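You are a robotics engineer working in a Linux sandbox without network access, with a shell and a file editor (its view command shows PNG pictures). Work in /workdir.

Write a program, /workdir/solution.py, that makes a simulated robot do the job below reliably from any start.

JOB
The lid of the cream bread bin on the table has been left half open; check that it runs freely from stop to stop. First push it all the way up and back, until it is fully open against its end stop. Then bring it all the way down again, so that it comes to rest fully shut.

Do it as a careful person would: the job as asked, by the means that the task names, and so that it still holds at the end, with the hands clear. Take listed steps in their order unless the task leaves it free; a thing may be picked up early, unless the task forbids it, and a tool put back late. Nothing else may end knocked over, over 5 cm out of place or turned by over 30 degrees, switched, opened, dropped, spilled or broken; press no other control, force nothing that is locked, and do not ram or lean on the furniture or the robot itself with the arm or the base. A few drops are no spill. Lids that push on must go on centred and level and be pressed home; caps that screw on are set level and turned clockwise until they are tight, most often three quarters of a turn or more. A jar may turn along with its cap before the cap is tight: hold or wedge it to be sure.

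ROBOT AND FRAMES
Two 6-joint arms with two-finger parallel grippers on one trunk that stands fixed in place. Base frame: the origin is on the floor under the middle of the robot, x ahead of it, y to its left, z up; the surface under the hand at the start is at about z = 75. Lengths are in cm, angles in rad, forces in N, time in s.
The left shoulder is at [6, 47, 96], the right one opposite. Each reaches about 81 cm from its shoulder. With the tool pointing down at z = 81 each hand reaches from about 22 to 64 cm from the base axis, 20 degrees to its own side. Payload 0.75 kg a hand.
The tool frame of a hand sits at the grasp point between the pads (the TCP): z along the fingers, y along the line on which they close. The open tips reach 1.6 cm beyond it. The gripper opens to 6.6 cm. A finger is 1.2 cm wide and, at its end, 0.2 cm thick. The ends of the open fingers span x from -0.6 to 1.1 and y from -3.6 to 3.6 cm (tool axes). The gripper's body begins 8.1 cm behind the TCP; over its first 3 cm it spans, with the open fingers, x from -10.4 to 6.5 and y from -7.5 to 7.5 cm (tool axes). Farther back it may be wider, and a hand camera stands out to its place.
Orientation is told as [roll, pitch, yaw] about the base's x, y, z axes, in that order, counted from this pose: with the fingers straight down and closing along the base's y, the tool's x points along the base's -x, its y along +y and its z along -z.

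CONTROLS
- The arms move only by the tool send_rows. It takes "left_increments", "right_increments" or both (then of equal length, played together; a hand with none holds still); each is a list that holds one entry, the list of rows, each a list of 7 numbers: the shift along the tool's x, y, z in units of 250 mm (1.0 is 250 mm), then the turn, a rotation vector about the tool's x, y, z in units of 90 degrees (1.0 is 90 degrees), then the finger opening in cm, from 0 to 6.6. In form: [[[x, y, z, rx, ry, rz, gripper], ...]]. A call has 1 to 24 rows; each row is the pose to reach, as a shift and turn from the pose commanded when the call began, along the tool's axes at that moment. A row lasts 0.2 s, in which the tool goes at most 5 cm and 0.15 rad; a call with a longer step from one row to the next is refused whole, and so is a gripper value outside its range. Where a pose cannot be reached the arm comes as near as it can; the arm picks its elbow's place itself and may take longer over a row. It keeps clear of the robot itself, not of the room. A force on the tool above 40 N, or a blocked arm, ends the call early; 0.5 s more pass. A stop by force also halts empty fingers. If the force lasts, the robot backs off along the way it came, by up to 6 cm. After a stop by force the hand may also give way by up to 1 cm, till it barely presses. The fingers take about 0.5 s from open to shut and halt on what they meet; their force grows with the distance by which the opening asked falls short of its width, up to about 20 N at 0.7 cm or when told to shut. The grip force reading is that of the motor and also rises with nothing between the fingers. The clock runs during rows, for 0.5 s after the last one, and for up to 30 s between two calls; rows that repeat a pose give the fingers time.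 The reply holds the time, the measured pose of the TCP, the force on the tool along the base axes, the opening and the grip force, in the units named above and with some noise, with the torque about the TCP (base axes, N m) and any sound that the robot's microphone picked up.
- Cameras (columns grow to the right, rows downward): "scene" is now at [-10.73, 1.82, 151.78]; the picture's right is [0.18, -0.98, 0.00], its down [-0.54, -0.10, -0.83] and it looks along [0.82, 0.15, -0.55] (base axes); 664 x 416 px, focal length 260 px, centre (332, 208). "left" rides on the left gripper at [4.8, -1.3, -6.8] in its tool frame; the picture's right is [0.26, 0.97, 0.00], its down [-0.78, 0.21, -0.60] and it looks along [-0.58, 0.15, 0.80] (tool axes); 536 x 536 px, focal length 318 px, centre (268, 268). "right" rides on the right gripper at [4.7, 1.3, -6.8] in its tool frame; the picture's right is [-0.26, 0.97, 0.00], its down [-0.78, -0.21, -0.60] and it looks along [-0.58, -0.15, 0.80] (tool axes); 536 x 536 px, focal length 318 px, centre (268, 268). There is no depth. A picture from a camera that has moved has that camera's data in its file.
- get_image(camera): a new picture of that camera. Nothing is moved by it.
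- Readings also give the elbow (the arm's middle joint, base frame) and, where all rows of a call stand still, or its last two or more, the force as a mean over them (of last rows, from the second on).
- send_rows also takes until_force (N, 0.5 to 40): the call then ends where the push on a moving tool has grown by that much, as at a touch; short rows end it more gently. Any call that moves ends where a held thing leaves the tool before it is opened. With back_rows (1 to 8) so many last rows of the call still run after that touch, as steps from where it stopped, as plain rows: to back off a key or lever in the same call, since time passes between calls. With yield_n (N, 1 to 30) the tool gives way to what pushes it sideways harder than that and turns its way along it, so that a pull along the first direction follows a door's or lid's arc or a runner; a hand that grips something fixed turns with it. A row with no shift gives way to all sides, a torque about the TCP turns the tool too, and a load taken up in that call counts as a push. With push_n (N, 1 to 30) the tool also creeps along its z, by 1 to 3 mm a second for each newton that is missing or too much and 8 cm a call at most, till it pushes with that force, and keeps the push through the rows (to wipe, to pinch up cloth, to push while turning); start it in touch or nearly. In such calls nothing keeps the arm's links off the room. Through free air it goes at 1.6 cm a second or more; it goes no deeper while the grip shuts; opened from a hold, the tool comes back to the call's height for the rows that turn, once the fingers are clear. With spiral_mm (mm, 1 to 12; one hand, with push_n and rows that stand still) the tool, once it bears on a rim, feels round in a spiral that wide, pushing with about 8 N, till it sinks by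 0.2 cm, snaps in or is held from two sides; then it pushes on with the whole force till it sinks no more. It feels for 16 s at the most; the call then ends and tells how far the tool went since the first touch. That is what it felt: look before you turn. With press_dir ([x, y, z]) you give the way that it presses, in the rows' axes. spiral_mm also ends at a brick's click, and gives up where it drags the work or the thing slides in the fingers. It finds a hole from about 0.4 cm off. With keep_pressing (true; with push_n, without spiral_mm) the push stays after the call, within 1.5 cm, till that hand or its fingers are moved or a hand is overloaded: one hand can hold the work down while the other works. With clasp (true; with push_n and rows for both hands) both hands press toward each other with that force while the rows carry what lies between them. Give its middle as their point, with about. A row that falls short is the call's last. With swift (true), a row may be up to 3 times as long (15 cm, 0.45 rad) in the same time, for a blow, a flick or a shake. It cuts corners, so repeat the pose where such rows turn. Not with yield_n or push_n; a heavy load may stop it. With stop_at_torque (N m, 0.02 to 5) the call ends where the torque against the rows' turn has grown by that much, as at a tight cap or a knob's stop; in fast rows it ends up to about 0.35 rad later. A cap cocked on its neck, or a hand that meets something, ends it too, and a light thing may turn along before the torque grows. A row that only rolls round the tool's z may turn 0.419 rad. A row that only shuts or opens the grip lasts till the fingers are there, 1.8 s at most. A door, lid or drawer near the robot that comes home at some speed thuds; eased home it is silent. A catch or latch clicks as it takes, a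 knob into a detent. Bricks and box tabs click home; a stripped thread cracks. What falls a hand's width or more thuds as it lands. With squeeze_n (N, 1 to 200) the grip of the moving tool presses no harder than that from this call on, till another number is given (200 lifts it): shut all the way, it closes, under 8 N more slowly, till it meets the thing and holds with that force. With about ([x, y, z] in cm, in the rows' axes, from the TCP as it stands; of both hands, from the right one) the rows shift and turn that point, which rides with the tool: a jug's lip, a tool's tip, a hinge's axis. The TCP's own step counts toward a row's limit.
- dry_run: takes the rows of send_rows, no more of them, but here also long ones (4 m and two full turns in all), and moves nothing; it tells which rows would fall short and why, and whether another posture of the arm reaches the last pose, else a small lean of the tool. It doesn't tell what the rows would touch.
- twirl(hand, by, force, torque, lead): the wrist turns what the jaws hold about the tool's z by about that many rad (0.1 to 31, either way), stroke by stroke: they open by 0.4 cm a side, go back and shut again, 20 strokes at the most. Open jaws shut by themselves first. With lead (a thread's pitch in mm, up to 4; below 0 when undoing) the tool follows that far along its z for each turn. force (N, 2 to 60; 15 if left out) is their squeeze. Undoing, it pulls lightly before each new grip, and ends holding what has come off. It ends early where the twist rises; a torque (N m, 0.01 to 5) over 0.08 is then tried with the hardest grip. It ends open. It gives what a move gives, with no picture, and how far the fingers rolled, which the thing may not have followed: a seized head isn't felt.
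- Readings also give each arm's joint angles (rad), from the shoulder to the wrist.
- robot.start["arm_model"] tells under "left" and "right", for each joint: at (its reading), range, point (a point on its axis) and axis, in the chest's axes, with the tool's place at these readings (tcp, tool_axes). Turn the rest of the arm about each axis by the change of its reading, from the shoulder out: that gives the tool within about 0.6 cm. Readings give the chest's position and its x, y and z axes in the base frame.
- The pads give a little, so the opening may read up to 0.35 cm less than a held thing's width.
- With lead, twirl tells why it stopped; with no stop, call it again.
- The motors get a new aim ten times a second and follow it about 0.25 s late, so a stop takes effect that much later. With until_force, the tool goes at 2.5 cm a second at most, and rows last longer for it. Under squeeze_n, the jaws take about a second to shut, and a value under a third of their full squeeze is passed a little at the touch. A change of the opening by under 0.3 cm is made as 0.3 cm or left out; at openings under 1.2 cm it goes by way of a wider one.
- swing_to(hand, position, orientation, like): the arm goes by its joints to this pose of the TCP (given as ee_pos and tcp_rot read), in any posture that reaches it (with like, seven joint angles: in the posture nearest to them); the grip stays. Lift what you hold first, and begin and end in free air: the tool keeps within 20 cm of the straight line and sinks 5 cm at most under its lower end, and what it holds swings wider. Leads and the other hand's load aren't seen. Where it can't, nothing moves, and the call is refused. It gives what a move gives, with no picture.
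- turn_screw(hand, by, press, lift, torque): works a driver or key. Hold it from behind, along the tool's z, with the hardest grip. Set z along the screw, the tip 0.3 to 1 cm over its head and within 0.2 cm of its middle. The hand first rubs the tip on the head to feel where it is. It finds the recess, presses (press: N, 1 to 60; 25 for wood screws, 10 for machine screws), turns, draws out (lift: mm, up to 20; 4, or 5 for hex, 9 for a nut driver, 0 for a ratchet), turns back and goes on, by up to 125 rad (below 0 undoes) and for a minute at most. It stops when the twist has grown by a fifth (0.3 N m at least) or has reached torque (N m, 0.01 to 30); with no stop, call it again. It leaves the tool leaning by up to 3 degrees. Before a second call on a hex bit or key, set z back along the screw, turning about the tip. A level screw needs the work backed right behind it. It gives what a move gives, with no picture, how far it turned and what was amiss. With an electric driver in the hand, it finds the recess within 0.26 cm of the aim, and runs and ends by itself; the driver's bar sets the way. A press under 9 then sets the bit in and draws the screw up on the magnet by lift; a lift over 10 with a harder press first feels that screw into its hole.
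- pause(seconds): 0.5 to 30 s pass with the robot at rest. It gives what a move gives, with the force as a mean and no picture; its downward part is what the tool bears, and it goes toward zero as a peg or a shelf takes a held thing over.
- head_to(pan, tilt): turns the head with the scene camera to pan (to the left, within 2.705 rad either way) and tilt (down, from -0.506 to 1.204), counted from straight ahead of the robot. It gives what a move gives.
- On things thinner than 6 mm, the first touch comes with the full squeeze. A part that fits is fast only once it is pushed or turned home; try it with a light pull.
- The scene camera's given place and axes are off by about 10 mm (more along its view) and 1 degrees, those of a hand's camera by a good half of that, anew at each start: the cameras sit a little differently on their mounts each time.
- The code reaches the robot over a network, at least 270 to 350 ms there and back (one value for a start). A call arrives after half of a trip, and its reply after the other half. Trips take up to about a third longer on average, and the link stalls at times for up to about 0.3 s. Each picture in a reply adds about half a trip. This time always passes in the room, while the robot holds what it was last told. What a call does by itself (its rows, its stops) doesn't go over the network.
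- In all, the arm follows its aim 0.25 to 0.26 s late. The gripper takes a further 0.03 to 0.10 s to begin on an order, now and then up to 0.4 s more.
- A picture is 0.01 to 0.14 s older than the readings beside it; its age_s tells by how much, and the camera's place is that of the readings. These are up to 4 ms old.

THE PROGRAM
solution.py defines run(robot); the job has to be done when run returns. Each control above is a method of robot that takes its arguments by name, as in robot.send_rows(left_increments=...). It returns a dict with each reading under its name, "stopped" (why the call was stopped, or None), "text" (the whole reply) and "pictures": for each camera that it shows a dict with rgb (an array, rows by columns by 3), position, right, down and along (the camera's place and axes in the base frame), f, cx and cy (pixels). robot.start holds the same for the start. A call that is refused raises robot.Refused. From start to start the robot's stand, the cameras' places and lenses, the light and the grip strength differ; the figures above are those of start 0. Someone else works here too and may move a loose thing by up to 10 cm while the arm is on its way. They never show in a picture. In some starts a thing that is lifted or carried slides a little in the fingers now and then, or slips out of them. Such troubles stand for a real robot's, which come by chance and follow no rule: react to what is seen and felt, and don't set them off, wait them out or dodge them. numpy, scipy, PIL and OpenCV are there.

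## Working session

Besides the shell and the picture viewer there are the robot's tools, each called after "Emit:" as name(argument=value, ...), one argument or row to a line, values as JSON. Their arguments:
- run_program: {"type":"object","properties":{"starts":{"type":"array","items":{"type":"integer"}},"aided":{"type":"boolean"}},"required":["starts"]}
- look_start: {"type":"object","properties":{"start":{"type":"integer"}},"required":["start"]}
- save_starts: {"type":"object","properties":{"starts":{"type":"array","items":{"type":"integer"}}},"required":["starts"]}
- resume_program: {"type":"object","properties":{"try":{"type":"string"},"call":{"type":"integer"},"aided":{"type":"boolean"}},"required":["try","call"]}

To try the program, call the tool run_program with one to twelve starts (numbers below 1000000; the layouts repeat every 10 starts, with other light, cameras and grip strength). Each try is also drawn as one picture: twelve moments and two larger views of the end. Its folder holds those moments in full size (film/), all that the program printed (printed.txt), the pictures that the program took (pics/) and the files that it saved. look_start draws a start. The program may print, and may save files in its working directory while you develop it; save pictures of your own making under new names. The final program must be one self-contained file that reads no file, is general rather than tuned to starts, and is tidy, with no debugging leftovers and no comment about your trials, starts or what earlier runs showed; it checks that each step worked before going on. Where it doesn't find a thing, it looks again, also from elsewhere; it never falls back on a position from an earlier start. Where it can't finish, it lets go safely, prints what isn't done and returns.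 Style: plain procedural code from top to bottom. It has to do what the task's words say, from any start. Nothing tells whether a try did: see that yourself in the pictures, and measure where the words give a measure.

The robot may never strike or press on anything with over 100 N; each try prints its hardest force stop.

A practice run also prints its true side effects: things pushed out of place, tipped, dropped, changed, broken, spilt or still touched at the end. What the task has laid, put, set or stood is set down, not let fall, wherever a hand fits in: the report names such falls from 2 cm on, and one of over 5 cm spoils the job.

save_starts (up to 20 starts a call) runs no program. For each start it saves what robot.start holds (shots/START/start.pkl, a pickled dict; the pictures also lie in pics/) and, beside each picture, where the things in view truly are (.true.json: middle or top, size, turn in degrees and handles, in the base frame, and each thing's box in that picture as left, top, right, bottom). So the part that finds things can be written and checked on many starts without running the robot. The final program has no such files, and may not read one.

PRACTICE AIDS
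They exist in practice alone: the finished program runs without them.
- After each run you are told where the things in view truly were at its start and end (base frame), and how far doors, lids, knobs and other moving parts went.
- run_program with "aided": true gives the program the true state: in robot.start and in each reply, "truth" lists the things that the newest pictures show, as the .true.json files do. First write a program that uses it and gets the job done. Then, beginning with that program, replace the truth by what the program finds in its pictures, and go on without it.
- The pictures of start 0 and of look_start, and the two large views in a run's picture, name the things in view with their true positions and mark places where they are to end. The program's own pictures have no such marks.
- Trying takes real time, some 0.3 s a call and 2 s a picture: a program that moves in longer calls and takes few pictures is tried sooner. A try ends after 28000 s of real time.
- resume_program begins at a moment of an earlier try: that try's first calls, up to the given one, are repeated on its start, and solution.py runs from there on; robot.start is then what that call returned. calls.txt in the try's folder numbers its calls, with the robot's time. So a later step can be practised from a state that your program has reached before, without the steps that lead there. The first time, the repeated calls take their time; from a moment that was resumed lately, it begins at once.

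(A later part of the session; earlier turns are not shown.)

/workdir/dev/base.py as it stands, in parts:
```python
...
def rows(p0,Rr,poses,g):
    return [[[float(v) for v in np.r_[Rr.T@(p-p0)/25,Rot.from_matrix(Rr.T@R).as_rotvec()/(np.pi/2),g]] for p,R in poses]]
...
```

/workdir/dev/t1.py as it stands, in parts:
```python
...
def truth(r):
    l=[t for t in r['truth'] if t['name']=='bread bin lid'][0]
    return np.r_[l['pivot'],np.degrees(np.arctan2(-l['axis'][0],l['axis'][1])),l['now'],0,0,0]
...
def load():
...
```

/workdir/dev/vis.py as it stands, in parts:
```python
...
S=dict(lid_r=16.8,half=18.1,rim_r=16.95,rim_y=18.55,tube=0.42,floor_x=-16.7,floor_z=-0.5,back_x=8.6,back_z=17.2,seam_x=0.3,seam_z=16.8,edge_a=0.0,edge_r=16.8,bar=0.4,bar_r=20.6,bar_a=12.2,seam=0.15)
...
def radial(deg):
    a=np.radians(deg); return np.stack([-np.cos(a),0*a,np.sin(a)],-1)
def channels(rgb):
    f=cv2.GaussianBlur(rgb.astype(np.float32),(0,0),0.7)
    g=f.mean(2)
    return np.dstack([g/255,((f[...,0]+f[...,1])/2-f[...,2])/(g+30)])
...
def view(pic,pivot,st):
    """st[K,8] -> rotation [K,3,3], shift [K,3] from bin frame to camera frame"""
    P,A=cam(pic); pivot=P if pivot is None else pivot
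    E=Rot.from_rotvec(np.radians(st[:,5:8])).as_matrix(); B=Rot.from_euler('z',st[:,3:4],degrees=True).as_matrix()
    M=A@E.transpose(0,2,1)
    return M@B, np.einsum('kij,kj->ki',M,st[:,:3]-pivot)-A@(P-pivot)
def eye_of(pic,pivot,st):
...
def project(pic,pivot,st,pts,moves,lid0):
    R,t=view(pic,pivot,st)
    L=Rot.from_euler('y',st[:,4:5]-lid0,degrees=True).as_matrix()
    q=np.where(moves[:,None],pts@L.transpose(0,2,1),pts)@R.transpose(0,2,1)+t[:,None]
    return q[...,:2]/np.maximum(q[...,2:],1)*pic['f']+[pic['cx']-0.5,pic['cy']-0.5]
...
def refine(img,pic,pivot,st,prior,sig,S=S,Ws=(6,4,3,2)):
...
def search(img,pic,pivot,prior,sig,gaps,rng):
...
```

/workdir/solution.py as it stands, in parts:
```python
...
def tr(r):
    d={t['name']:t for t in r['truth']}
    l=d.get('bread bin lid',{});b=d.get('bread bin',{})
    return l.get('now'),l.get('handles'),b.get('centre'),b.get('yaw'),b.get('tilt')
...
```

View /workdir/pics/a.png

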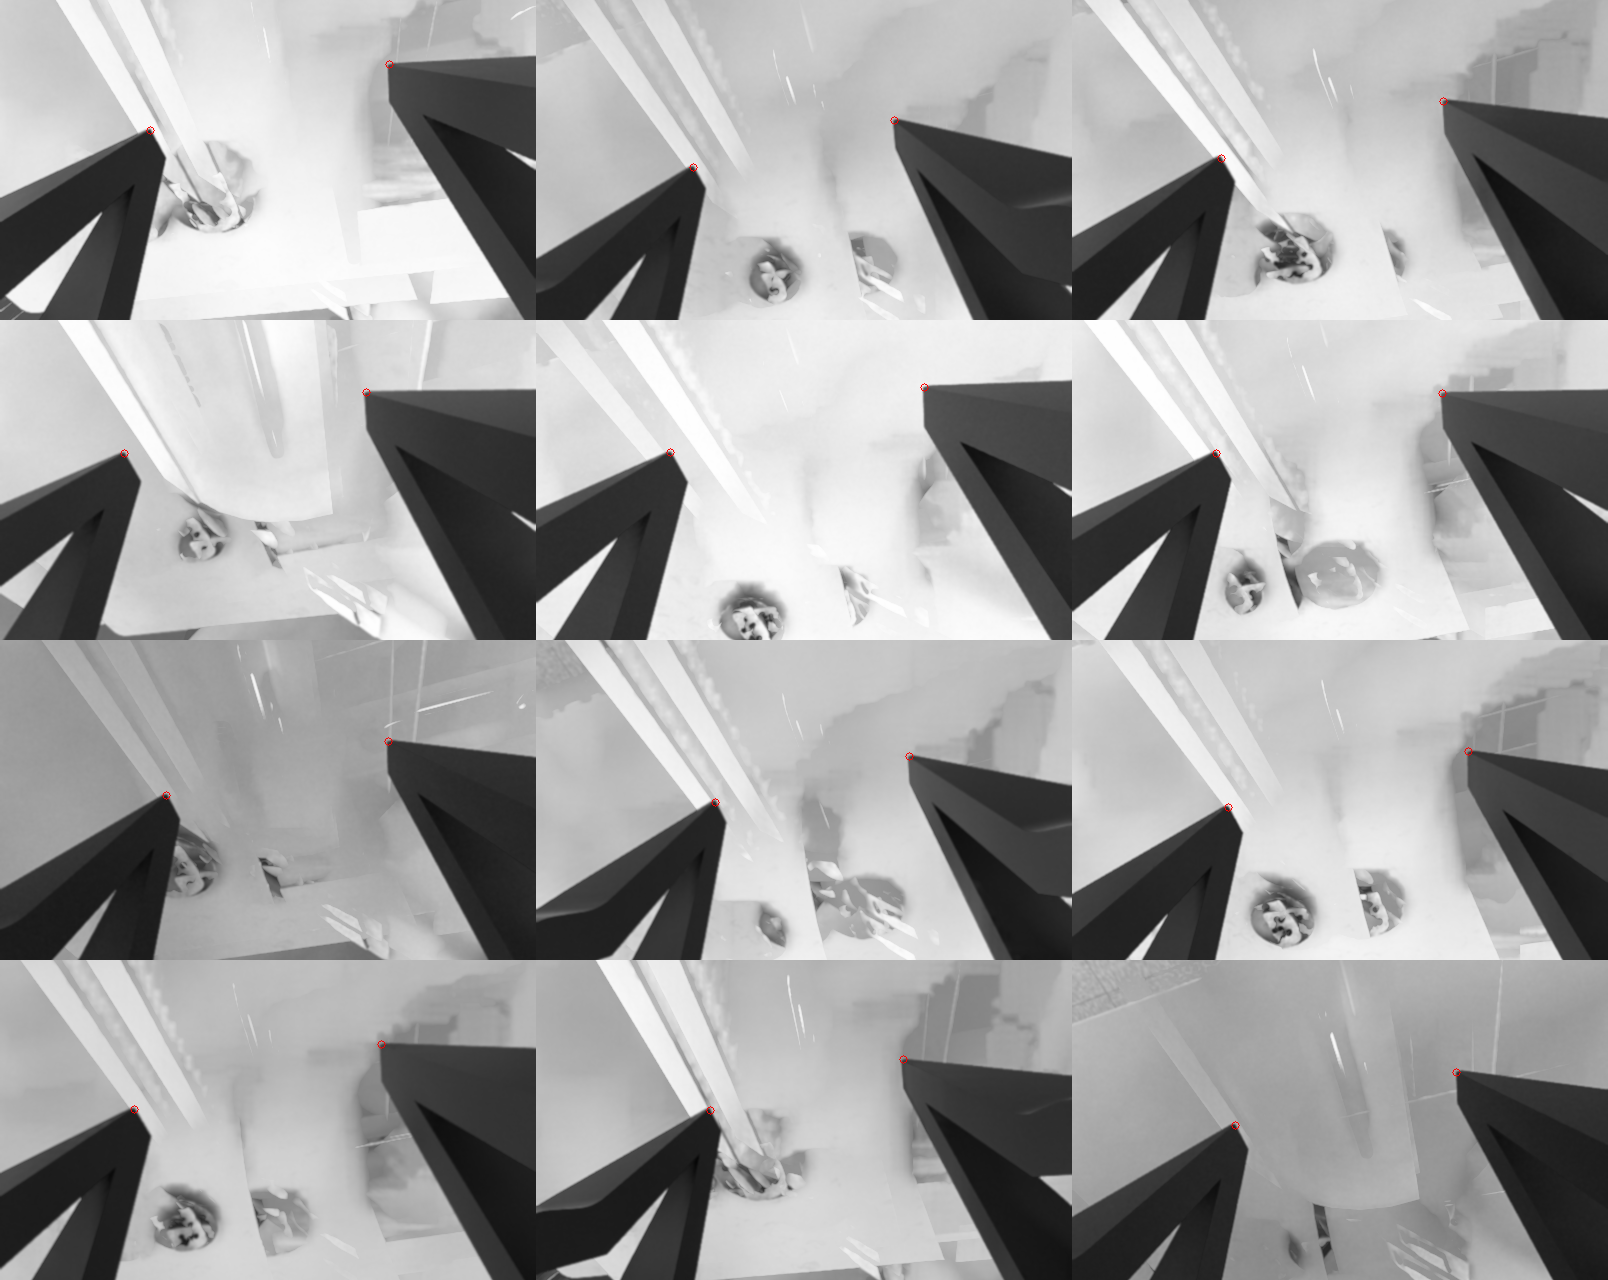

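```bash
cd /workdir/dev; cat > f2.py <<'E'
from t1 import *
import vis
vis.S.update(pickle.load(open('S.pkl','rb')))
R0=np.diag([-1.,1,-1]); rng=np.random.default_rng(0)
tex=[];rows=[]
for s in range(1,13):
    L=pickle.load(open(f'../runs/004_start{s}/log.pkl','rb'))
    pics=[r['pictures']['right'] for r in L if r['tag'] in ('start','park','pre20','pre11')]
    g=np.max([cv2.GaussianBlur(p['rgb'].mean(2).astype(np.float32),(0,0),1) for p in pics],0)
    th=0.6*np.median(g[100:300,200:330])
    m=cv2.morphologyEx((g<th).astype(np.uint8),cv2.MORPH_OPEN,np.ones((5,5)))
    n,lab,stt,_=cv2.connectedComponentsWithStats(m)
    v,u=np.nonzero(np.isin(lab,np.nonzero(stt[:,4]>5000)[0][1:]))
    tips=[]
    for sel,d in ((u<268,(0.4,-0.9)),(u>=268,(-0.7,-0.7))):
        k=np.argmax(np.where(sel,u*d[0]+v*d[1],-1e9)); tips.append((u[k],v[k]))
    mv=[r for r in L if r['tag']=='move'][0]; near=[r for r in L if r['tag']=='near'][0]; p=near['pictures']['right']
    R=Rot.from_euler('xyz',mv['right_tcp_rot']).as_matrix()@R0; tcp=np.array(mv['right_ee_pos'])
    C=R.T@(p['position']-tcp); A=np.array([p['right'],p['down'],p['along']])@R
    rays=[A.T@np.r_[(np.array(t)+0.5-268)/p['f'],1] for t in tips]
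    d=np.linalg.lstsq(np.c_[-rays[0],rays[1]],[0,1.0,0],rcond=None)[0]
    unit=(d[0]*rays[0]+d[1]*rays[1])/2
    img=channels(p['rgb']); tr=truth(near); sig=np.array([2,2,2,1.5,1.5,4,4,4.])
    st=search(img,p,tcp,tr,sig,(2.5,1.2,.6,.3),rng); st,info=refine(img,p,tcp,st,tr,sig)
    def bar(x): return x[:3]+Rot.from_euler('z',x[3],degrees=True).apply(20.6*radial(x[4]+12.1))
    e=R.T@(bar(st)-bar(tr))
    print(s,C,'err',e,'tip',C+7*unit,'diff',C+7*unit-e,st[3:]-tr[3:]); rows.append((C,unit,e))
    a,y=np.meshgrid(np.arange(50,-5,-0.125),np.arange(10,-10,-0.04),indexing='ij')
    pts=16.92*radial(a.ravel()+st[4])+y.ravel()[:,None]*Y
    uv=project(p,tcp,st[None],pts,np.zeros(len(pts),bool),st[4])[0].reshape(*a.shape,2).astype(np.float32)
    tex.append(cv2.remap(p['rgb'],uv,None,cv2.INTER_LINEAR))
T=np.median(tex,0).astype(np.uint8); Image.fromarray(T).resize((1000,880)).save('../pics/a.png')
g=T.mean(2)[:280,150:350]; mk=g<0.6*np.median(g); i,j=np.nonzero(mk); print('text a',50-i.max()/8,50-i.min()/8,'y',10-(150+j.max())*.04,10-(150+j.min())*.04)
for sp in (6.4,6.6,6.8,7.0,7.2):
    D=np.array([C+sp*u-e for C,u,e in rows]); print(sp,D.mean(0),D.std(0))
E
python f2.py
```

```text
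1 [ 4.84  1.2  -6.55] err [1.59 0.42 0.12] tip [1.63 0.21 2.13] diff [ 0.04 -0.2   2.01] [-0.05  0.08 -2.32 -1.96  2.26]
2 [ 4.7   1.15 -6.59] err [-0.89 -0.41  0.39] tip [-0.21 -0.69  2.79] diff [ 0.68 -0.28  2.4 ] [ 0.07  0.35 -0.19 -0.14 -1.65]
3 [ 4.72  1.2  -6.61] err [-0.8   0.13 -0.31] tip [ 0.62 -0.34  2.12] diff [ 1.42 -0.47  2.43] [ 0.35  0.3   1.56  1.31 -3.56]
4 [ 4.78  1.2  -6.59] err [ 0.13 -0.9  -0.46] tip [ 1.7  -0.47  1.84] diff [1.57 0.42 2.3 ] [-0.03  0.34 -0.03 -0.82  0.5 ]
5 [ 4.74  1.2  -6.61] err [-0.37  0.28 -0.75] tip [1.73 0.01 1.52] diff [ 2.1  -0.27  2.26] [ 0.34  0.11  1.31  3.02 -2.9 ]
6 [ 5.01  1.24 -6.43] err [ 0.61 -0.56  0.68] tip [ 1.59 -0.18  2.6 ] diff [0.98 0.37 1.92] [ 0.15  0.13  0.96  1.77 -0.41]
7 [ 4.77  1.19 -6.6 ] err [ 0.54 -0.11  0.55] tip [0.5  0.15 2.25] diff [-0.04  0.26  1.7 ] [-0.    0.15  1.54 -0.59  0.6 ]
8 [ 4.24  1.06 -5.9 ] err [-1.7  -0.13  1.6 ] tip [-0.91 -0.16  4.02] diff [ 0.79 -0.03  2.42] [ 0.18  0.26  1.45  0.12 -3.6 ]
9 [ 4.75  1.18 -6.65] err [-0.43  0.51 -0.85] tip [0.58 0.12 1.36] diff [ 1.01 -0.38  2.21] [ 0.23  0.18  0.38  0.32 -2.16]
10 [ 4.77  1.14 -6.58] err [ 0.43  0.03 -0.86] tip [ 1.37 -0.27  1.46] diff [ 0.94 -0.29  2.33] [ 0.14 -0.16 -0.59  0.14 -0.4 ]
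11 [ 4.75  1.16 -6.57] err [0.2  0.12 1.49] tip [ 0.03 -0.18  3.61] diff [-0.17 -0.3   2.11] [-0.3  -0.03 -2.72 -1.81  2.28]
12 [ 4.73  1.17 -6.64] err [-0.47  0.22 -0.39] tip [ 0.25 -0.04  2.05] diff [ 0.72 -0.26  2.44] [ 0.22  0.22 -0.93 -0.02 -2.2 ]
text a 31.375 38.125 y -2.8000000000000007 3.08
6.4 [ 1.18 -0.01  1.45] [0.62 0.29 0.23]
6.6 [ 1.07 -0.04  1.71] [0.63 0.29 0.23]
6.8 [ 0.95 -0.08  1.96] [0.64 0.29 0.22]
7.0 [ 0.84 -0.12  2.21] [0.65 0.29 0.22]
7.2 [ 0.72 -0.16  2.46] [0.66 0.29 0.22]
```

View /workdir/pics/a.png

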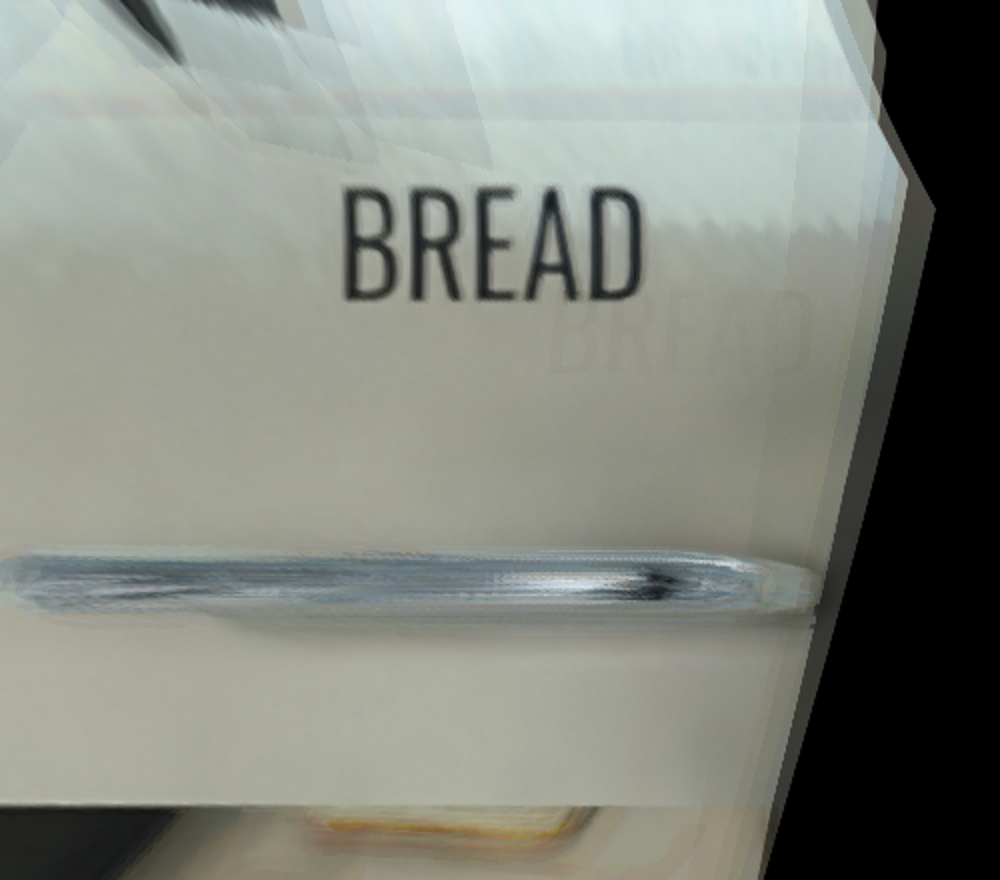

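```bash
cd /workdir; cp solution.py dev/collect.py; cat > solution.py <<'E'
"""Rolls the lid of a bread bin up to its open stop, then down until it rests shut."""
import cv2
import numpy as np
from scipy.spatial.transform import Rotation

X, Y, Z = np.eye(3)

# The bin in its own frame: origin on the lid's axis, X to the back, Y along the axis, Z up.
# Lengths are in cm; angles are in degrees, those of parts of the lid counted from its lower edge.
AXIS_HEIGHT = 1.0
LID_RADIUS, LID_HALF_WIDTH = 16.95, 17.93
RIM_Y, RIM_TUBE = 18.57, 0.4
FLOOR_EDGE = np.array([-16.69, 0, -0.7])
BACK_EDGE = np.array([8.98, 0, 17.36])
SEAM, SEAM_HALF_WIDTH = np.array([0.47, 0, 17.16]), 0.49
BAR_RADIUS, BAR_ANGLE, BAR_TUBE = 20.6, 12.1, 0.38
LETTER_ANGLES = (31.4, 38.3)
SHUT, OPEN = 0.0, 78.0
STOP_TOLERANCE = 2.0

# A pose of the bin is [x, y, z, yaw, lid angle] and the three angles by which the camera is off.
YAW, LID = 3, 4
SCENE_SPREAD = np.array([2, 2, 1.2, 4, 6, 1, 1, 1.0])
HAND_SPREAD = np.array([2, 2, 1.5, 1.5, 2, 4, 4, 4.0])
MIN_FIT = 0.55

# The robot.
TABLE_Z = 75.0
SIDES = {"left": 1, "right": -1}
FINGERS_DOWN = np.diag([-1.0, 1, -1])
JOINTS = [0, 1, 3, 4, 5, 6]
JOINT_FRICTION = np.array([0.007, 0.011, 0.011, 0, 0, 0])
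ELBOW_UP_POSTURE = np.array([0.9, 0.3, 1.8, -0.9, 0.55, 0.0])
TIP_CORNERS_MIDDLE, TIP_CORNERS_APART = np.array([0.9, 0, 1.8]), 6.7
WIDE, AROUND_BAR = 6.6, 3.6
ATTEMPTS = 5


# ---------------------------------------------------------------- the bin's outline in a picture

def radial(angle):
    """Unit vector(s) from the lid's axis, at an angle above the front."""
    angle = np.radians(angle)
    return np.stack([-np.cos(angle), 0 * angle, np.sin(angle)], -1)


def unit(vectors):
    return vectors / np.linalg.norm(vectors, axis=-1, keepdims=True)


def outline(lid, eye):
    """Points on the edges seen from eye, each with the step in (grey, cream) expected across it."""
    parts = []

    def add(points, along, across, step, on_lid=False):
        count = len(points)
        parts.append((points, np.broadcast_to(along, (count, 3)), np.broadcast_to(across, (count, 3)),
                      np.tile(step, (count, 1)), np.full(count, on_lid)))

    def span(half_width, count):
        return np.linspace(-half_width, half_width, count)[:, None] * Y

    add(span(17, 35) + FLOOR_EDGE, Y, X, [0, 20])
    add(span(17, 35) + BACK_EDGE, Y, -X, [2, 15])
    if lid > 6:
        add(span(17, 35) + LID_RADIUS * radial(lid - 0.2), Y, radial(lid + 90), [6, -20], True)
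    bar = BAR_RADIUS * radial(lid + BAR_ANGLE)
    beside_bar = unit(np.cross(Y, bar - eye))
    arc = np.arange(3, 90, 3.5)
    arc = arc[radial(arc) @ eye > 20]
    covered = arc[arc > lid + 3]
    for sign, letters in zip((-1, 1), lid + np.array(LETTER_ANGLES)):
        add(span(17, 18) + SEAM + sign * SEAM_HALF_WIDTH * X, Y, sign * X, [15, 0])
        add(span(4.5, 15) + bar + sign * BAR_TUBE * beside_bar, Y, sign * beside_bar, [0, 20], True)
        if letters < 85:
            add(span(2.4, 12) + LID_RADIUS * radial(letters), Y, sign * radial(letters + 90), [12, 0], True)
        if sign * eye[1] < LID_HALF_WIDTH:
            add(LID_RADIUS * radial(covered) + sign * LID_HALF_WIDTH * Y, radial(covered + 90), -sign * Y, [6, 0])
            rim = LID_RADIUS * radial(arc) + sign * RIM_Y * Y
            outward = unit(np.cross(radial(arc + 90), eye - rim))
            outward *= np.sign(sign * outward[:, 1:2])
            add(rim + RIM_TUBE * outward, radial(arc + 90), outward, [6, 0])
    edges = dict(zip(("points", "along", "across", "step", "on_lid"), map(np.concatenate, zip(*parts))))
    return {**edges, "lid": lid}


def make_view(picture, anchor=None, shift=0):
    """A picture as grey and cream channels with its camera, whose error of angle turns about anchor."""
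    smooth = cv2.GaussianBlur(picture["rgb"].astype(np.float32), (0, 0), 0.7)
    grey = smooth.mean(2)
    cream = (smooth[..., :2].mean(2) - smooth[..., 2]) / (grey + 30)
    place = np.array(picture["position"]) + shift
    return {"image": np.dstack([grey / 255, cream]), "place": place, "anchor": place if anchor is None else anchor,
            "axes": np.array([picture["right"], picture["down"], picture["along"]]),
            "f": picture["f"], "centre": np.array([picture["cx"], picture["cy"]]) - 0.5}


def bin_to_camera(view, poses):
    """The turns and shifts that take the bin's frame to the camera's, one for each pose."""
    axes = view["axes"] @ Rotation.from_rotvec(-poses[:, 5:], degrees=True).as_matrix()
    shifts = np.einsum("kij,kj->ki", axes, poses[:, :3] - view["anchor"])
    shifts -= view["axes"] @ (view["place"] - view["anchor"])
    return axes @ Rotation.from_euler("z", poses[:, [YAW]], degrees=True).as_matrix(), shifts


def eye_in_bin(view, pose):
    turns, shifts = bin_to_camera(view, pose[None])
    return -turns[0].T @ shifts[0]


def project(view, poses, edges, offset=0):
    """The pixels of the edges' points, moved by offset, for each pose."""
    turns, shifts = bin_to_camera(view, poses)
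    rolls = Rotation.from_euler("y", poses[:, [LID]] - edges["lid"], degrees=True).as_matrix()
    points = edges["points"] + offset
    points = np.where(edges["on_lid"][:, None], points @ rolls.transpose(0, 2, 1), points)
    points = points @ turns.transpose(0, 2, 1) + shifts[:, None]
    return points[..., :2] / np.maximum(points[..., 2:], 1) * view["f"] + view["centre"]


def sample(image, pixels):
    values = cv2.remap(image, pixels.reshape(len(pixels), -1, 2).astype(np.float32), None, cv2.INTER_LINEAR,
                       borderMode=cv2.BORDER_CONSTANT, borderValue=(np.nan, np.nan))
    return values.reshape(pixels.shape)


def contrast(view, poses, edges, gap):
    """For each pose, how well the picture differs as expected between gap cm before and behind the edges."""
    distance = np.linalg.norm(poses[:, :3].mean(0) - view["place"])
    image = cv2.GaussianBlur(view["image"], (0, 0), 0.5 * gap * view["f"] / distance)
    before, behind = (sample(image, project(view, poses, edges, sign * gap * edges["across"])) for sign in (-1, 1))
    return np.tanh(np.nan_to_num(((behind - before) * edges["step"]).sum(-1)) / 2).sum(-1)


def match_edges(view, pose, edges, reach):
    """Seeks each edge within reach pixels: its pixel and normal, and whether it is found and in the picture."""
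    pixels, ahead, beside = (project(view, pose[None], edges, 0.1 * way)[0]
                             for way in (0, edges["along"], edges["across"]))
    tangents = unit(ahead - pixels)
    normals = tangents[:, ::-1] * [1, -1]
    normals *= np.sign(((beside - pixels) * normals).sum(1))[:, None]
    offsets = np.arange(-reach - 1, reach + 1.01, 0.25)
    patches = (pixels[:, None, None] + offsets[:, None, None] * normals[:, None, None]
               + np.arange(-2, 3)[:, None] * tangents[:, None, None])
    profiles = (sample(view["image"], patches).mean(2) * edges["step"][:, None]).sum(-1)
    slopes = profiles[:, 8:] - profiles[:, :-8]
    in_picture = np.isfinite(slopes).all(1)
    slopes = np.nan_to_num(slopes)
    peak, height = slopes.argmax(1), slopes.max(1)
    weights = np.clip(slopes - 0.7 * height[:, None], 0, None) * (abs(np.arange(slopes.shape[1]) - peak[:, None]) <= 6)
    offset = weights @ offsets[4:-4] / np.maximum(weights.sum(1), 1e-9)
    found = in_picture & (height > 0.2) & (peak > 0) & (peak < slopes.shape[1] - 1)
    return pixels + offset[:, None] * normals, normals, found, in_picture


def fit_bin(view, guess, spread):
    """The pose near guess that best lays the outline on the picture, and the shares of body and lid that fit."""
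    random = np.random.default_rng(0)
    pose, covariance = guess, np.diag((1.3 * spread) ** 2)
    for gap in (2.2, 1.2, 0.7, 0.4):
        edges = outline(pose[LID], eye_in_bin(view, pose))
        for _ in range(3):
            poses = random.multivariate_normal(pose, covariance, 1000)
            scores = contrast(view, poses, edges, gap) - 0.5 * (((poses - guess) / spread) ** 2).sum(1)
            best = poses[np.argsort(-scores)[:50]]
            pose, covariance = best.mean(0), 0.3 * covariance + 0.9 * np.cov(best.T)
    for reach in (6, 4, 3, 2):
        edges = outline(pose[LID], eye_in_bin(view, pose))
        pixels, normals, found, in_picture = match_edges(view, pose, edges, reach)
        for _ in range(6):
            nudged = pose + 1e-3 * np.vstack([np.zeros(8), np.eye(8)])
            misses = ((project(view, nudged, edges) - pixels) * normals).sum(-1)
            miss, slope = misses[0], (misses[1:] - misses[0]) / 1e-3
            weighted = slope * found / (2 + 2 * (3 * miss / reach) ** 2) ** 2
            pose = pose - np.linalg.solve(weighted @ slope.T + np.diag(spread ** -2),
                                          weighted @ miss + (pose - guess) / spread ** 2)
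    fits = found & (abs(miss) < 1)
    return pose, [fits[part].sum() / max(in_picture[part].sum(), 0.6 * part.sum())
                  for part in (~edges["on_lid"], edges["on_lid"])]


def fit_any_lid(view, guess, spread):
    """Like fit_bin for a lid at any angle; None if no fit is good."""
    fits = [fit_bin(view, np.r_[guess[:LID], lid, 0, 0, 0], spread) for lid in np.linspace(SHUT, OPEN, 7)]
    pose, shares = max(fits, key=lambda fit: sum(fit[1]))
    print("  fit", pose.round(2), np.round(shares, 2))  # DEV
    return pose if min(shares) > MIN_FIT else None


def search_table(view, spread):
    """The bin's pose, wherever it stands in front of the robot; None if the view doesn't show it."""
    grid = np.meshgrid(np.arange(40, 80, 1.5), np.arange(-45, 46, 1.5), TABLE_Z + AXIS_HEIGHT,
                       np.arange(-24, 25, 8), OPEN / 2, 0, 0, 0)
    poses = np.stack(grid, -1).reshape(-1, 8)
    edges = outline(OPEN / 2, (view["place"] - poses[:, :3].mean(0)) * [1, 0, 1])
    edges["step"] = edges["step"] * ~edges["on_lid"][:, None]
    scores = contrast(view, poses, edges, 1.2)
    for _ in range(3):
        guess = poses[scores.argmax()]
        pose = fit_any_lid(view, guess, spread)
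        if pose is not None:
            return pose
        scores[np.linalg.norm(poses[:, :2] - guess[:2], axis=1) < 4] = -np.inf
    return None
E
cd dev; cat > p1.py <<'E'
import sys,pickle,time,io,contextlib; sys.path.insert(0,'..')
from solution import *
from t1 import truth
np.set_printoptions(precision=2,suppress=True,linewidth=200)
for s in map(int,sys.argv[2:]):
    L=pickle.load(open(f'../runs/004_start{s}/log.pkl','rb'))
    for r in L:
        if r['tag'] not in sys.argv[1].split(','): continue
        v=make_view(r['pictures']['scene']); t0=time.time(); o=io.StringIO()
        with contextlib.redirect_stdout(o): p=search_table(v,SCENE_SPREAD)
        print(s,r['tag'],truth(r)[4],None if p is None else p-truth(r),[l[l.rindex('['):] for l in o.getvalue().split('\n') if l],'%.1f'%(time.time()-t0),flush=True)
E
(OMP_NUM_THREADS=1 python p1.py scene,send 1 2 3 4 5 6 > /tmp/a.txt & OMP_NUM_THREADS=1 python p1.py scene,send 7 8 9 10 11 12 > /tmp/b.txt; wait); cat /tmp/a.txt /tmp/b.txt
```

```text
1 scene 35.0 [ 1.18 -1.84 -0.81 -0.28 -0.68  0.37 -0.72 -0.06] ['[0.85 0.92]'] 3.4
1 send -0.0 [ 0.41 -1.87 -1.41 -0.58 -0.71  0.35 -0.18 -0.12] ['[0.82 0.98]'] 3.2
2 scene 35.0 [-0.63  0.67 -1.29  0.75 -0.17 -0.2  -0.43 -0.15] ['[0.98 1.  ]'] 3.3
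2 send -0.0 [-0.62  0.87 -1.29  0.66 94.39  0.09 -0.51 -0.19] ['[0.8  0.86]'] 3.2
3 scene 35.0 [-0.76 -3.43 -0.49 -0.46 -0.3  -0.13 -0.14 -0.03] ['[0.79 0.91]'] 3.3
3 send -0.0 [-0.65 -3.26 -0.51 -0.43 -0.9   0.03 -0.27 -0.03] ['[0.79 0.61]'] 3.3
4 scene 35.0 [ 0.38 -0.79 -0.4  -0.71 -0.1   0.15 -0.31  0.07] ['[0.96 0.94]'] 3.5
4 send -0.0 [-0.16 -1.24 -0.62 -1.12 -0.68  0.03 -0.04 -0.31] ['[0.98 0.78]'] 3.4
5 scene 35.0 [-0.03  0.13 -0.1  -0.82 -0.36 -0.18 -0.29  0.17] ['[0.98 1.  ]'] 3.4
5 send -0.0 [-0.19 -0.19 -0.31 -1.19 -0.78 -0.16 -0.23 -0.11] ['[0.79 0.87]'] 3.2
6 scene 35.0 [ 0.1  -0.09  1.17 -0.16 -0.39  0.37  0.15 -0.06] ['[0.81 1.  ]'] 3.3
6 send -0.0 [-0.16 -0.38  1.   -0.69 -0.91  0.39  0.24 -0.3 ] ['[0.8  0.72]'] 3.2
7 scene 35.0 [ 0.1   0.03  1.06  0.14 -0.33  0.18 -0.09 -0.15] ['[1.   0.96]'] 3.5
7 send -0.0 [-0.59  0.07  0.47 -0.13 -0.43  0.22  0.42 -0.14] ['[0.97 0.8 ]'] 3.2
8 scene 35.0 [-2.15 -0.23  1.94 -1.68  0.07 -0.47  0.36  0.4 ] ['[0.99 1.  ]'] 3.3
8 send -0.0 [-2.13 -0.41  1.81 -1.84 -0.66 -0.26  0.32  0.09] ['[0.8  0.85]'] 3.2
9 scene 35.0 [-0.38  1.05  0.49  0.89 -0.07  0.23 -0.14 -0.06] ['[0.81 1.  ]'] 3.3
9 send -0.0 [-0.62  1.13  0.17  0.52 -0.44  0.37  0.   -0.09] ['[0.83 0.91]'] 3.3
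10 scene 35.0 [ 2.27 -0.56 -0.54  0.22 -0.38  0.06 -0.51 -0.03] ['[0.81 0.98]'] 3.4
10 send -0.0 [ 2.04 -0.53 -0.86  0.06 -0.85  0.13 -0.36 -0.05] ['[0.85 0.65]'] 3.3
11 scene 35.0 [ 0.57  0.43 -0.2  -0.31 -0.33 -0.03 -0.44  0.18] ['[0.86 0.96]'] 3.4
11 send -0.0 [ 0.14 -0.01 -0.45 -0.83 -0.88 -0.14 -0.24 -0.12] ['[0.84 0.67]'] 3.3
12 scene 35.0 [-0.85  0.25  0.32 -0.2  -0.05  0.07  0.22  0.1 ] ['[0.98 0.98]'] 3.3
12 send -0.0 [-0.85 -0.04  0.26 -0.86 -0.52  0.21  0.16 -0.23] ['[0.89 0.76]'] 3.3
```

```bash
cd /workdir; python - <<'E'
s=open('solution.py').read()
s=s.replace('''    pose, shares = max(fits, key=lambda fit: sum(fit[1]))
    print("  fit", pose.round(2), np.round(shares, 2))  # DEV
    return pose if min(shares) > MIN_FIT else None
''','''    print("  fit", [(float(p[LID].round(1)), np.round(q, 2).tolist()) for p, q in fits])  # DEV
    good = [(pose, shares) for pose, shares in fits if min(shares) > MIN_FIT and SHUT - 4 < pose[LID] < OPEN + 5]
    return max(good, key=lambda fit: sum(fit[1]))[0] if good else None
''')
open('solution.py','w').write(s)
E
cd dev; cat > p2.py <<'E'
import sys,pickle,time,io,contextlib; sys.path.insert(0,'..')
from solution import *
from t1 import truth
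np.set_printoptions(precision=2,suppress=True,linewidth=200)
for s in map(int,sys.argv[2:]):
    L=pickle.load(open(f'../runs/004_start{s}/log.pkl','rb'))
    r0=[r for r in L if r['tag']=='scene'][0]
    p0,_=fit_bin(make_view(r0['pictures']['scene']),truth(r0),SCENE_SPREAD)
    for r in L:
        if r['tag'] not in sys.argv[1].split(','): continue
        v=make_view(r['pictures']['scene']); t0=time.time(); o=io.StringIO()
        with contextlib.redirect_stdout(o): p=fit_any_lid(v,p0,np.array([1,1,.5,2,6,1,1,1.]))
        print(s,r['tag'],truth(r)[4],None if p is None else (p-p0)[:4],None if p is None else round(p[4]-truth(r)[4],2),o.getvalue().strip(),flush=True)
E
(OMP_NUM_THREADS=1 python p2.py sup72,sup82,sdn6,send 1 2 3 4 5 6 > /tmp/a.txt & OMP_NUM_THREADS=1 python p2.py sup72,sup82,sdn6,send 7 8 9 10 11 12 > /tmp/b.txt; wait); cat /tmp/a.txt /tmp/b.txt | sort -k2,2 -s
```

```text
1 sdn6 7.8 [ 0.01 -0.34  0.13  0.1 ] -8.36 fit [(-0.6, [0.58, 0.74]), (20.6, [0.58, 0.16]), (27.9, [0.58, 0.08]), (60.8, [0.55, 0.34]), (61.0, [0.55, 0.34]), (66.5, [0.54, 0.34]), (67.3, [0.54, 0.28])]
2 sdn6 8.4 None None fit [(7.3, [0.71, 0.49]), (7.5, [0.71, 0.49]), (7.8, [0.7, 0.49]), (41.4, [0.7, 0.18]), (46.3, [0.69, 0.08]), (64.8, [0.67, 0.14]), (94.0, [0.67, 0.54])]
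3 sdn6 9.8 None None fit [(8.4, [0.69, 0.49]), (8.6, [0.69, 0.48]), (27.8, [0.69, 0.03]), (9.1, [0.7, 0.48]), (69.8, [0.63, 0.25]), (70.5, [0.63, 0.35]), (71.5, [0.63, 0.38])]
4 sdn6 5.8 None None fit [(4.7, [0.86, 0.5]), (23.7, [0.85, 0.18]), (24.2, [0.85, 0.2]), (41.9, [0.85, 0.09]), (65.4, [0.55, 0.35]), (65.9, [0.52, 0.37]), (66.4, [0.52, 0.34])]
5 sdn6 7.9 None None fit [(6.5, [0.8, 0.54]), (6.7, [0.8, 0.53]), (40.4, [0.81, 0.26]), (41.4, [0.8, 0.26]), (63.0, [0.79, 0.34]), (76.1, [0.78, 0.37]), (77.0, [0.78, 0.42])]
6 sdn6 6.6 [-0.28 -0.1   0.16  0.89] -1.22 fit [(5.4, [0.73, 0.57]), (5.6, [0.73, 0.57]), (38.9, [0.7, 0.15]), (41.4, [0.71, 0.07]), (44.1, [0.71, 0.2]), (70.4, [0.68, 0.11]), (83.2, [0.66, 0.26])]
7 sdn6 6.6 None None fit [(5.2, [0.85, 0.52]), (25.1, [0.85, 0.07]), (5.4, [0.85, 0.52]), (43.7, [0.84, 0.18]), (44.8, [0.84, 0.11]), (84.5, [0.51, 0.72]), (94.5, [0.82, 0.58])]
8 sdn6 8.6 None None fit [(7.6, [0.84, 0.49]), (7.8, [0.84, 0.48]), (7.9, [0.83, 0.48]), (42.4, [0.83, 0.16]), (70.2, [0.8, 0.28]), (70.8, [0.81, 0.32]), (71.5, [0.82, 0.35])]
9 sdn6 9.2 None None fit [(8.2, [0.67, 0.53]), (8.3, [0.67, 0.53]), (8.5, [0.67, 0.54]), (36.3, [0.66, 0.13]), (70.3, [0.62, 0.05]), (74.9, [0.62, 0.31]), (75.9, [0.62, 0.28])]
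10 sdn6 8.3 None None fit [(7.2, [0.7, 0.53]), (7.4, [0.7, 0.53]), (26.8, [0.69, 0.15]), (34.5, [0.68, 0.15]), (63.8, [0.64, 0.25]), (75.6, [0.62, 0.35]), (76.0, [0.64, 0.35])]
11 sdn6 8.2 None None fit [(0.5, [0.54, 0.76]), (21.6, [0.56, 0.12]), (22.7, [0.56, 0.11]), (24.5, [0.55, 0.1]), (63.6, [0.52, 0.29]), (64.3, [0.51, 0.35]), (65.3, [0.51, 0.26])]
12 sdn6 8.4 None None fit [(7.1, [0.76, 0.42]), (7.3, [0.76, 0.4]), (20.5, [0.76, 0.21]), (41.4, [0.75, 0.15]), (45.9, [0.74, 0.08]), (70.5, [0.72, 0.23]), (94.5, [0.71, 0.77])]
1 send -0.0 [-0.77 -0.2  -0.03  0.97] -1.03 fit [(-1.0, [0.82, 0.98]), (11.1, [0.82, 0.06]), (28.2, [0.8, 0.07]), (64.6, [0.78, 0.25]), (64.9, [0.78, 0.22]), (66.4, [0.78, 0.23]), (80.8, [0.77, 0.26])]
2 send -0.0 [-1.1  -0.03  0.05  1.65] -0.85 fit [(-0.8, [0.86, 0.78]), (11.4, [0.86, 0.1]), (37.0, [0.85, 0.08]), (41.1, [0.85, 0.13]), (63.4, [0.83, 0.14]), (70.9, [0.83, 0.28]), (94.6, [0.81, 0.86])]
3 send -0.0 [-0.47 -0.36 -0.02  0.35] -1.06 fit [(-1.1, [0.79, 0.61]), (17.6, [0.77, 0.0]), (29.4, [0.77, 0.13]), (65.0, [0.74, 0.25]), (65.8, [0.74, 0.28]), (66.3, [0.74, 0.42]), (67.6, [0.74, 0.32])]
4 send -0.0 [-1.66 -0.09  0.15  1.85] -1.5 fit [(-1.5, [0.96, 0.8]), (10.6, [0.96, 0.15]), (36.5, [0.95, 0.1]), (36.9, [0.96, 0.1]), (65.2, [0.93, 0.31]), (80.4, [0.92, 0.38]), (80.8, [0.92, 0.42])]
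5 send -0.0 [-1.1  -0.15  0.14  1.02] -1.0 fit [(-1.0, [0.8, 0.87]), (24.0, [0.78, 0.11]), (25.2, [0.78, 0.15]), (61.6, [0.76, 0.14]), (63.4, [0.76, 0.25]), (66.9, [0.75, 0.37]), (72.0, [0.75, 0.32])]
6 send -0.0 [-1.48 -0.12  0.31  1.41] -1.12 fit [(-1.1, [0.81, 0.72]), (-1.0, [0.81, 0.72]), (36.8, [0.79, 0.08]), (41.4, [0.79, 0.13]), (70.9, [0.77, 0.32]), (71.2, [0.77, 0.31]), (80.9, [0.76, 0.29])]
7 send -0.0 [-1.11 -0.09  0.07  1.26] -0.7 fit [(-1.2, [0.98, 0.69]), (-0.7, [0.98, 0.8]), (36.9, [0.97, 0.08]), (37.2, [0.97, 0.08]), (62.3, [0.97, 0.06]), (71.3, [0.97, 0.31]), (94.1, [0.97, 0.54])]
8 send -0.0 [-1.27 -0.21  0.34  0.99] -0.89 fit [(-0.9, [0.81, 0.85]), (13.0, [0.8, 0.0]), (37.3, [0.78, 0.09]), (41.9, [0.79, 0.15]), (66.5, [0.73, 0.34]), (79.7, [0.72, 0.42]), (80.0, [0.74, 0.45])]
9 send -0.0 [-0.41  0.1   0.08  0.65] -0.57 fit [(-0.6, [0.83, 0.91]), (28.4, [0.81, 0.2]), (28.6, [0.81, 0.2]), (44.4, [0.81, 0.18]), (66.6, [0.79, 0.35]), (71.3, [0.79, 0.31]), (71.6, [0.79, 0.32])]
10 send -0.0 [-0.44 -0.04  0.01  0.63] -0.97 fit [(-1.0, [0.85, 0.67]), (23.9, [0.84, 0.15]), (28.2, [0.84, 0.19]), (55.0, [0.82, 0.02]), (66.8, [0.81, 0.38]), (70.9, [0.81, 0.42]), (71.2, [0.81, 0.42])]
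11 send -0.0 [-0.65 -0.04  0.03  0.96] -1.08 fit [(-1.1, [0.85, 0.69]), (27.6, [0.84, 0.13]), (28.0, [0.84, 0.13]), (64.8, [0.82, 0.22]), (65.9, [0.82, 0.35]), (66.1, [0.82, 0.35]), (66.4, [0.82, 0.35])]
12 send -0.0 [-1.09 -0.13  0.17  1.4 ] -0.71 fit [(-0.7, [0.89, 0.76]), (11.3, [0.89, 0.13]), (26.1, [0.88, 0.03]), (37.7, [0.88, 0.08]), (61.3, [0.87, 0.23]), (70.9, [0.87, 0.31]), (94.9, [0.86, 0.77])]
1 sup72 70.3 None None fit [(-1.2, [0.59, 0.31]), (23.8, [0.41, 0.25]), (24.3, [0.42, 0.29]), (63.1, [0.44, 0.63]), (63.3, [0.45, 0.63]), (63.5, [0.45, 0.63]), (63.7, [0.46, 0.6])]
2 sup72 69.7 [-0.24  0.13 -0.08 -0.04] -0.06 fit [(-2.7, [0.61, 0.3]), (26.7, [0.61, 0.2]), (27.9, [0.61, 0.19]), (31.2, [0.6, 0.13]), (69.5, [0.68, 0.65]), (69.6, [0.69, 0.65]), (69.8, [0.67, 0.65])]
3 sup72 70.1 [-0.18 -0.35  0.02 -0.1 ] -0.57 fit [(-2.1, [0.6, 0.28]), (28.3, [0.6, 0.19]), (29.4, [0.6, 0.25]), (69.3, [0.64, 0.69]), (69.5, [0.64, 0.71]), (69.7, [0.64, 0.71]), (69.9, [0.64, 0.71])]
4 sup72 70.2 [ 0.01 -0.11  0.03 -0.05] -1.1 fit [(-1.0, [0.65, 0.31]), (29.7, [0.66, 0.25]), (30.2, [0.66, 0.28]), (69.1, [0.75, 0.71]), (69.6, [0.74, 0.66]), (69.8, [0.74, 0.65]), (70.0, [0.73, 0.65])]
5 sup72 69.9 [-0.2   0.03  0.04 -0.15] -0.34 fit [(-3.0, [0.67, 0.3]), (26.1, [0.68, 0.18]), (27.6, [0.68, 0.18]), (31.5, [0.69, 0.21]), (69.6, [0.77, 0.68]), (69.7, [0.77, 0.68]), (69.9, [0.75, 0.66])]
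6 sup72 69.8 [ 0.01 -0.06  0.1   0.11] -0.09 fit [(-2.2, [0.58, 0.3]), (28.4, [0.57, 0.2]), (28.6, [0.57, 0.24]), (69.5, [0.63, 0.63]), (69.6, [0.63, 0.63]), (69.7, [0.63, 0.66]), (69.8, [0.63, 0.66])]
7 sup72 69.7 None None fit [(-1.2, [0.59, 0.3]), (30.4, [0.61, 0.33]), (30.6, [0.61, 0.33]), (31.0, [0.61, 0.33]), (69.5, [0.68, 0.46]), (69.6, [0.68, 0.46]), (69.7, [0.68, 0.46])]
8 sup72 69.7 [-0.12 -0.05  0.18 -0.34] 0.29 fit [(-3.0, [0.61, 0.33]), (26.2, [0.64, 0.2]), (26.5, [0.64, 0.24]), (27.9, [0.64, 0.18]), (70.0, [0.71, 0.71]), (70.2, [0.7, 0.71]), (70.3, [0.71, 0.71])]
9 sup72 70.3 [-0.1   0.11  0.1   0.05] -0.07 fit [(-2.0, [0.56, 0.3]), (28.8, [0.57, 0.24]), (29.1, [0.57, 0.24]), (70.2, [0.63, 0.58]), (70.4, [0.63, 0.58]), (70.5, [0.63, 0.58]), (70.6, [0.63, 0.58])]
10 sup72 69.8 [-0.06 -0.01  0.04 -0.1 ] -0.62 fit [(-2.4, [0.6, 0.33]), (28.5, [0.6, 0.3]), (28.7, [0.6, 0.33]), (69.2, [0.67, 0.71]), (69.5, [0.67, 0.68]), (69.7, [0.67, 0.66]), (69.8, [0.67, 0.66])]
11 sup72 70.2 [-0.08  0.01 -0.05 -0.01] 0.15 fit [(-1.2, [0.56, 0.31]), (30.6, [0.56, 0.25]), (30.9, [0.57, 0.31]), (64.1, [0.42, 0.51]), (64.4, [0.43, 0.51]), (64.6, [0.44, 0.52]), (70.4, [0.63, 0.57])]
12 sup72 70.0 [-0.03  0.01  0.03 -0.02] 0.1 fit [(-2.9, [0.54, 0.43]), (26.5, [0.57, 0.16]), (27.9, [0.57, 0.16]), (28.2, [0.58, 0.15]), (69.9, [0.65, 0.54]), (70.1, [0.65, 0.55]), (70.3, [0.65, 0.55])]
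1 sup82 78.0 [-0.33 -0.26  0.11  0.11] 0.94 fit [(-1.3, [0.63, 0.31]), (29.9, [0.62, 0.35]), (30.1, [0.62, 0.35]), (40.6, [0.64, 0.18]), (78.5, [0.7, 0.55]), (78.7, [0.71, 0.57]), (78.9, [0.7, 0.58])]
2 sup82 77.2 [-0.24  0.13 -0.09 -0.05] -0.13 fit [(-2.7, [0.62, 0.3]), (26.5, [0.62, 0.3]), (38.2, [0.63, 0.18]), (38.6, [0.64, 0.18]), (76.6, [0.72, 0.63]), (76.9, [0.72, 0.63]), (77.1, [0.72, 0.63])]
3 sup82 78.0 [-0.26 -0.35  0.11 -0.24] 0.59 fit [(-2.2, [0.64, 0.31]), (38.7, [0.66, 0.11]), (40.5, [0.66, 0.25]), (41.0, [0.65, 0.24]), (78.2, [0.71, 0.68]), (78.6, [0.71, 0.69]), (78.9, [0.7, 0.68])]
4 sup82 78.0 [-0.25 -0.12  0.15 -0.07] 0.5 fit [(-1.1, [0.59, 0.28]), (13.6, [0.61, 0.0]), (39.4, [0.61, 0.19]), (40.3, [0.61, 0.22]), (78.5, [0.66, 0.63]), (78.8, [0.66, 0.62]), (79.1, [0.66, 0.62])]
5 sup82 78.0 [-0.13  0.02  0.08 -0.18] -0.4 fit [(-2.9, [0.68, 0.39]), (26.6, [0.69, 0.24]), (39.1, [0.71, 0.38]), (39.3, [0.73, 0.42]), (77.6, [0.79, 0.86]), (77.8, [0.79, 0.85]), (78.0, [0.79, 0.86])]
6 sup82 78.0 [-0.15 -0.08  0.3   0.13] 0.7 fit [(-2.3, [0.7, 0.31]), (25.8, [0.7, 0.18]), (40.2, [0.73, 0.18]), (41.1, [0.73, 0.25]), (78.7, [0.79, 0.68]), (78.9, [0.8, 0.66]), (79.0, [0.8, 0.66])]
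7 sup82 78.0 None None fit [(-1.1, [0.65, 0.31]), (29.2, [0.68, 0.22]), (30.0, [0.68, 0.35]), (30.4, [0.68, 0.27]), (78.5, [0.78, 0.54]), (78.7, [0.78, 0.54]), (78.9, [0.78, 0.54])]
8 sup82 77.8 [-0.14 -0.04  0.18 -0.34] 0.07 fit [(-3.0, [0.6, 0.35]), (27.0, [0.62, 0.17]), (38.5, [0.65, 0.17]), (38.8, [0.65, 0.18]), (77.6, [0.73, 0.66]), (77.9, [0.72, 0.69]), (78.1, [0.73, 0.66])]
9 sup82 78.0 [-0.26  0.08  0.17  0.15] 1.13 fit [(-2.3, [0.67, 0.31]), (26.0, [0.67, 0.18]), (40.9, [0.71, 0.22]), (41.2, [0.71, 0.24]), (78.8, [0.79, 0.63]), (79.0, [0.79, 0.63]), (79.1, [0.79, 0.63])]
10 sup82 78.0 [-0.27 -0.02  0.11 -0.06] 0.85 fit [(-2.5, [0.68, 0.33]), (26.2, [0.67, 0.29]), (40.6, [0.7, 0.28]), (40.8, [0.71, 0.27]), (78.3, [0.78, 0.68]), (78.6, [0.78, 0.66]), (78.8, [0.79, 0.68])]
11 sup82 78.0 [-0.21  0.03  0.09 -0.04] 1.39 fit [(-1.3, [0.6, 0.28]), (30.1, [0.64, 0.2]), (40.7, [0.66, 0.18]), (41.1, [0.63, 0.17]), (78.6, [0.74, 0.55]), (79.0, [0.73, 0.57]), (79.4, [0.72, 0.58])]
12 sup82 77.8 None None fit [(-2.9, [0.55, 0.41]), (25.4, [0.59, 0.15]), (27.8, [0.59, 0.15]), (40.0, [0.62, 0.15]), (77.6, [0.69, 0.49]), (77.8, [0.69, 0.48]), (78.1, [0.69, 0.51])]
```

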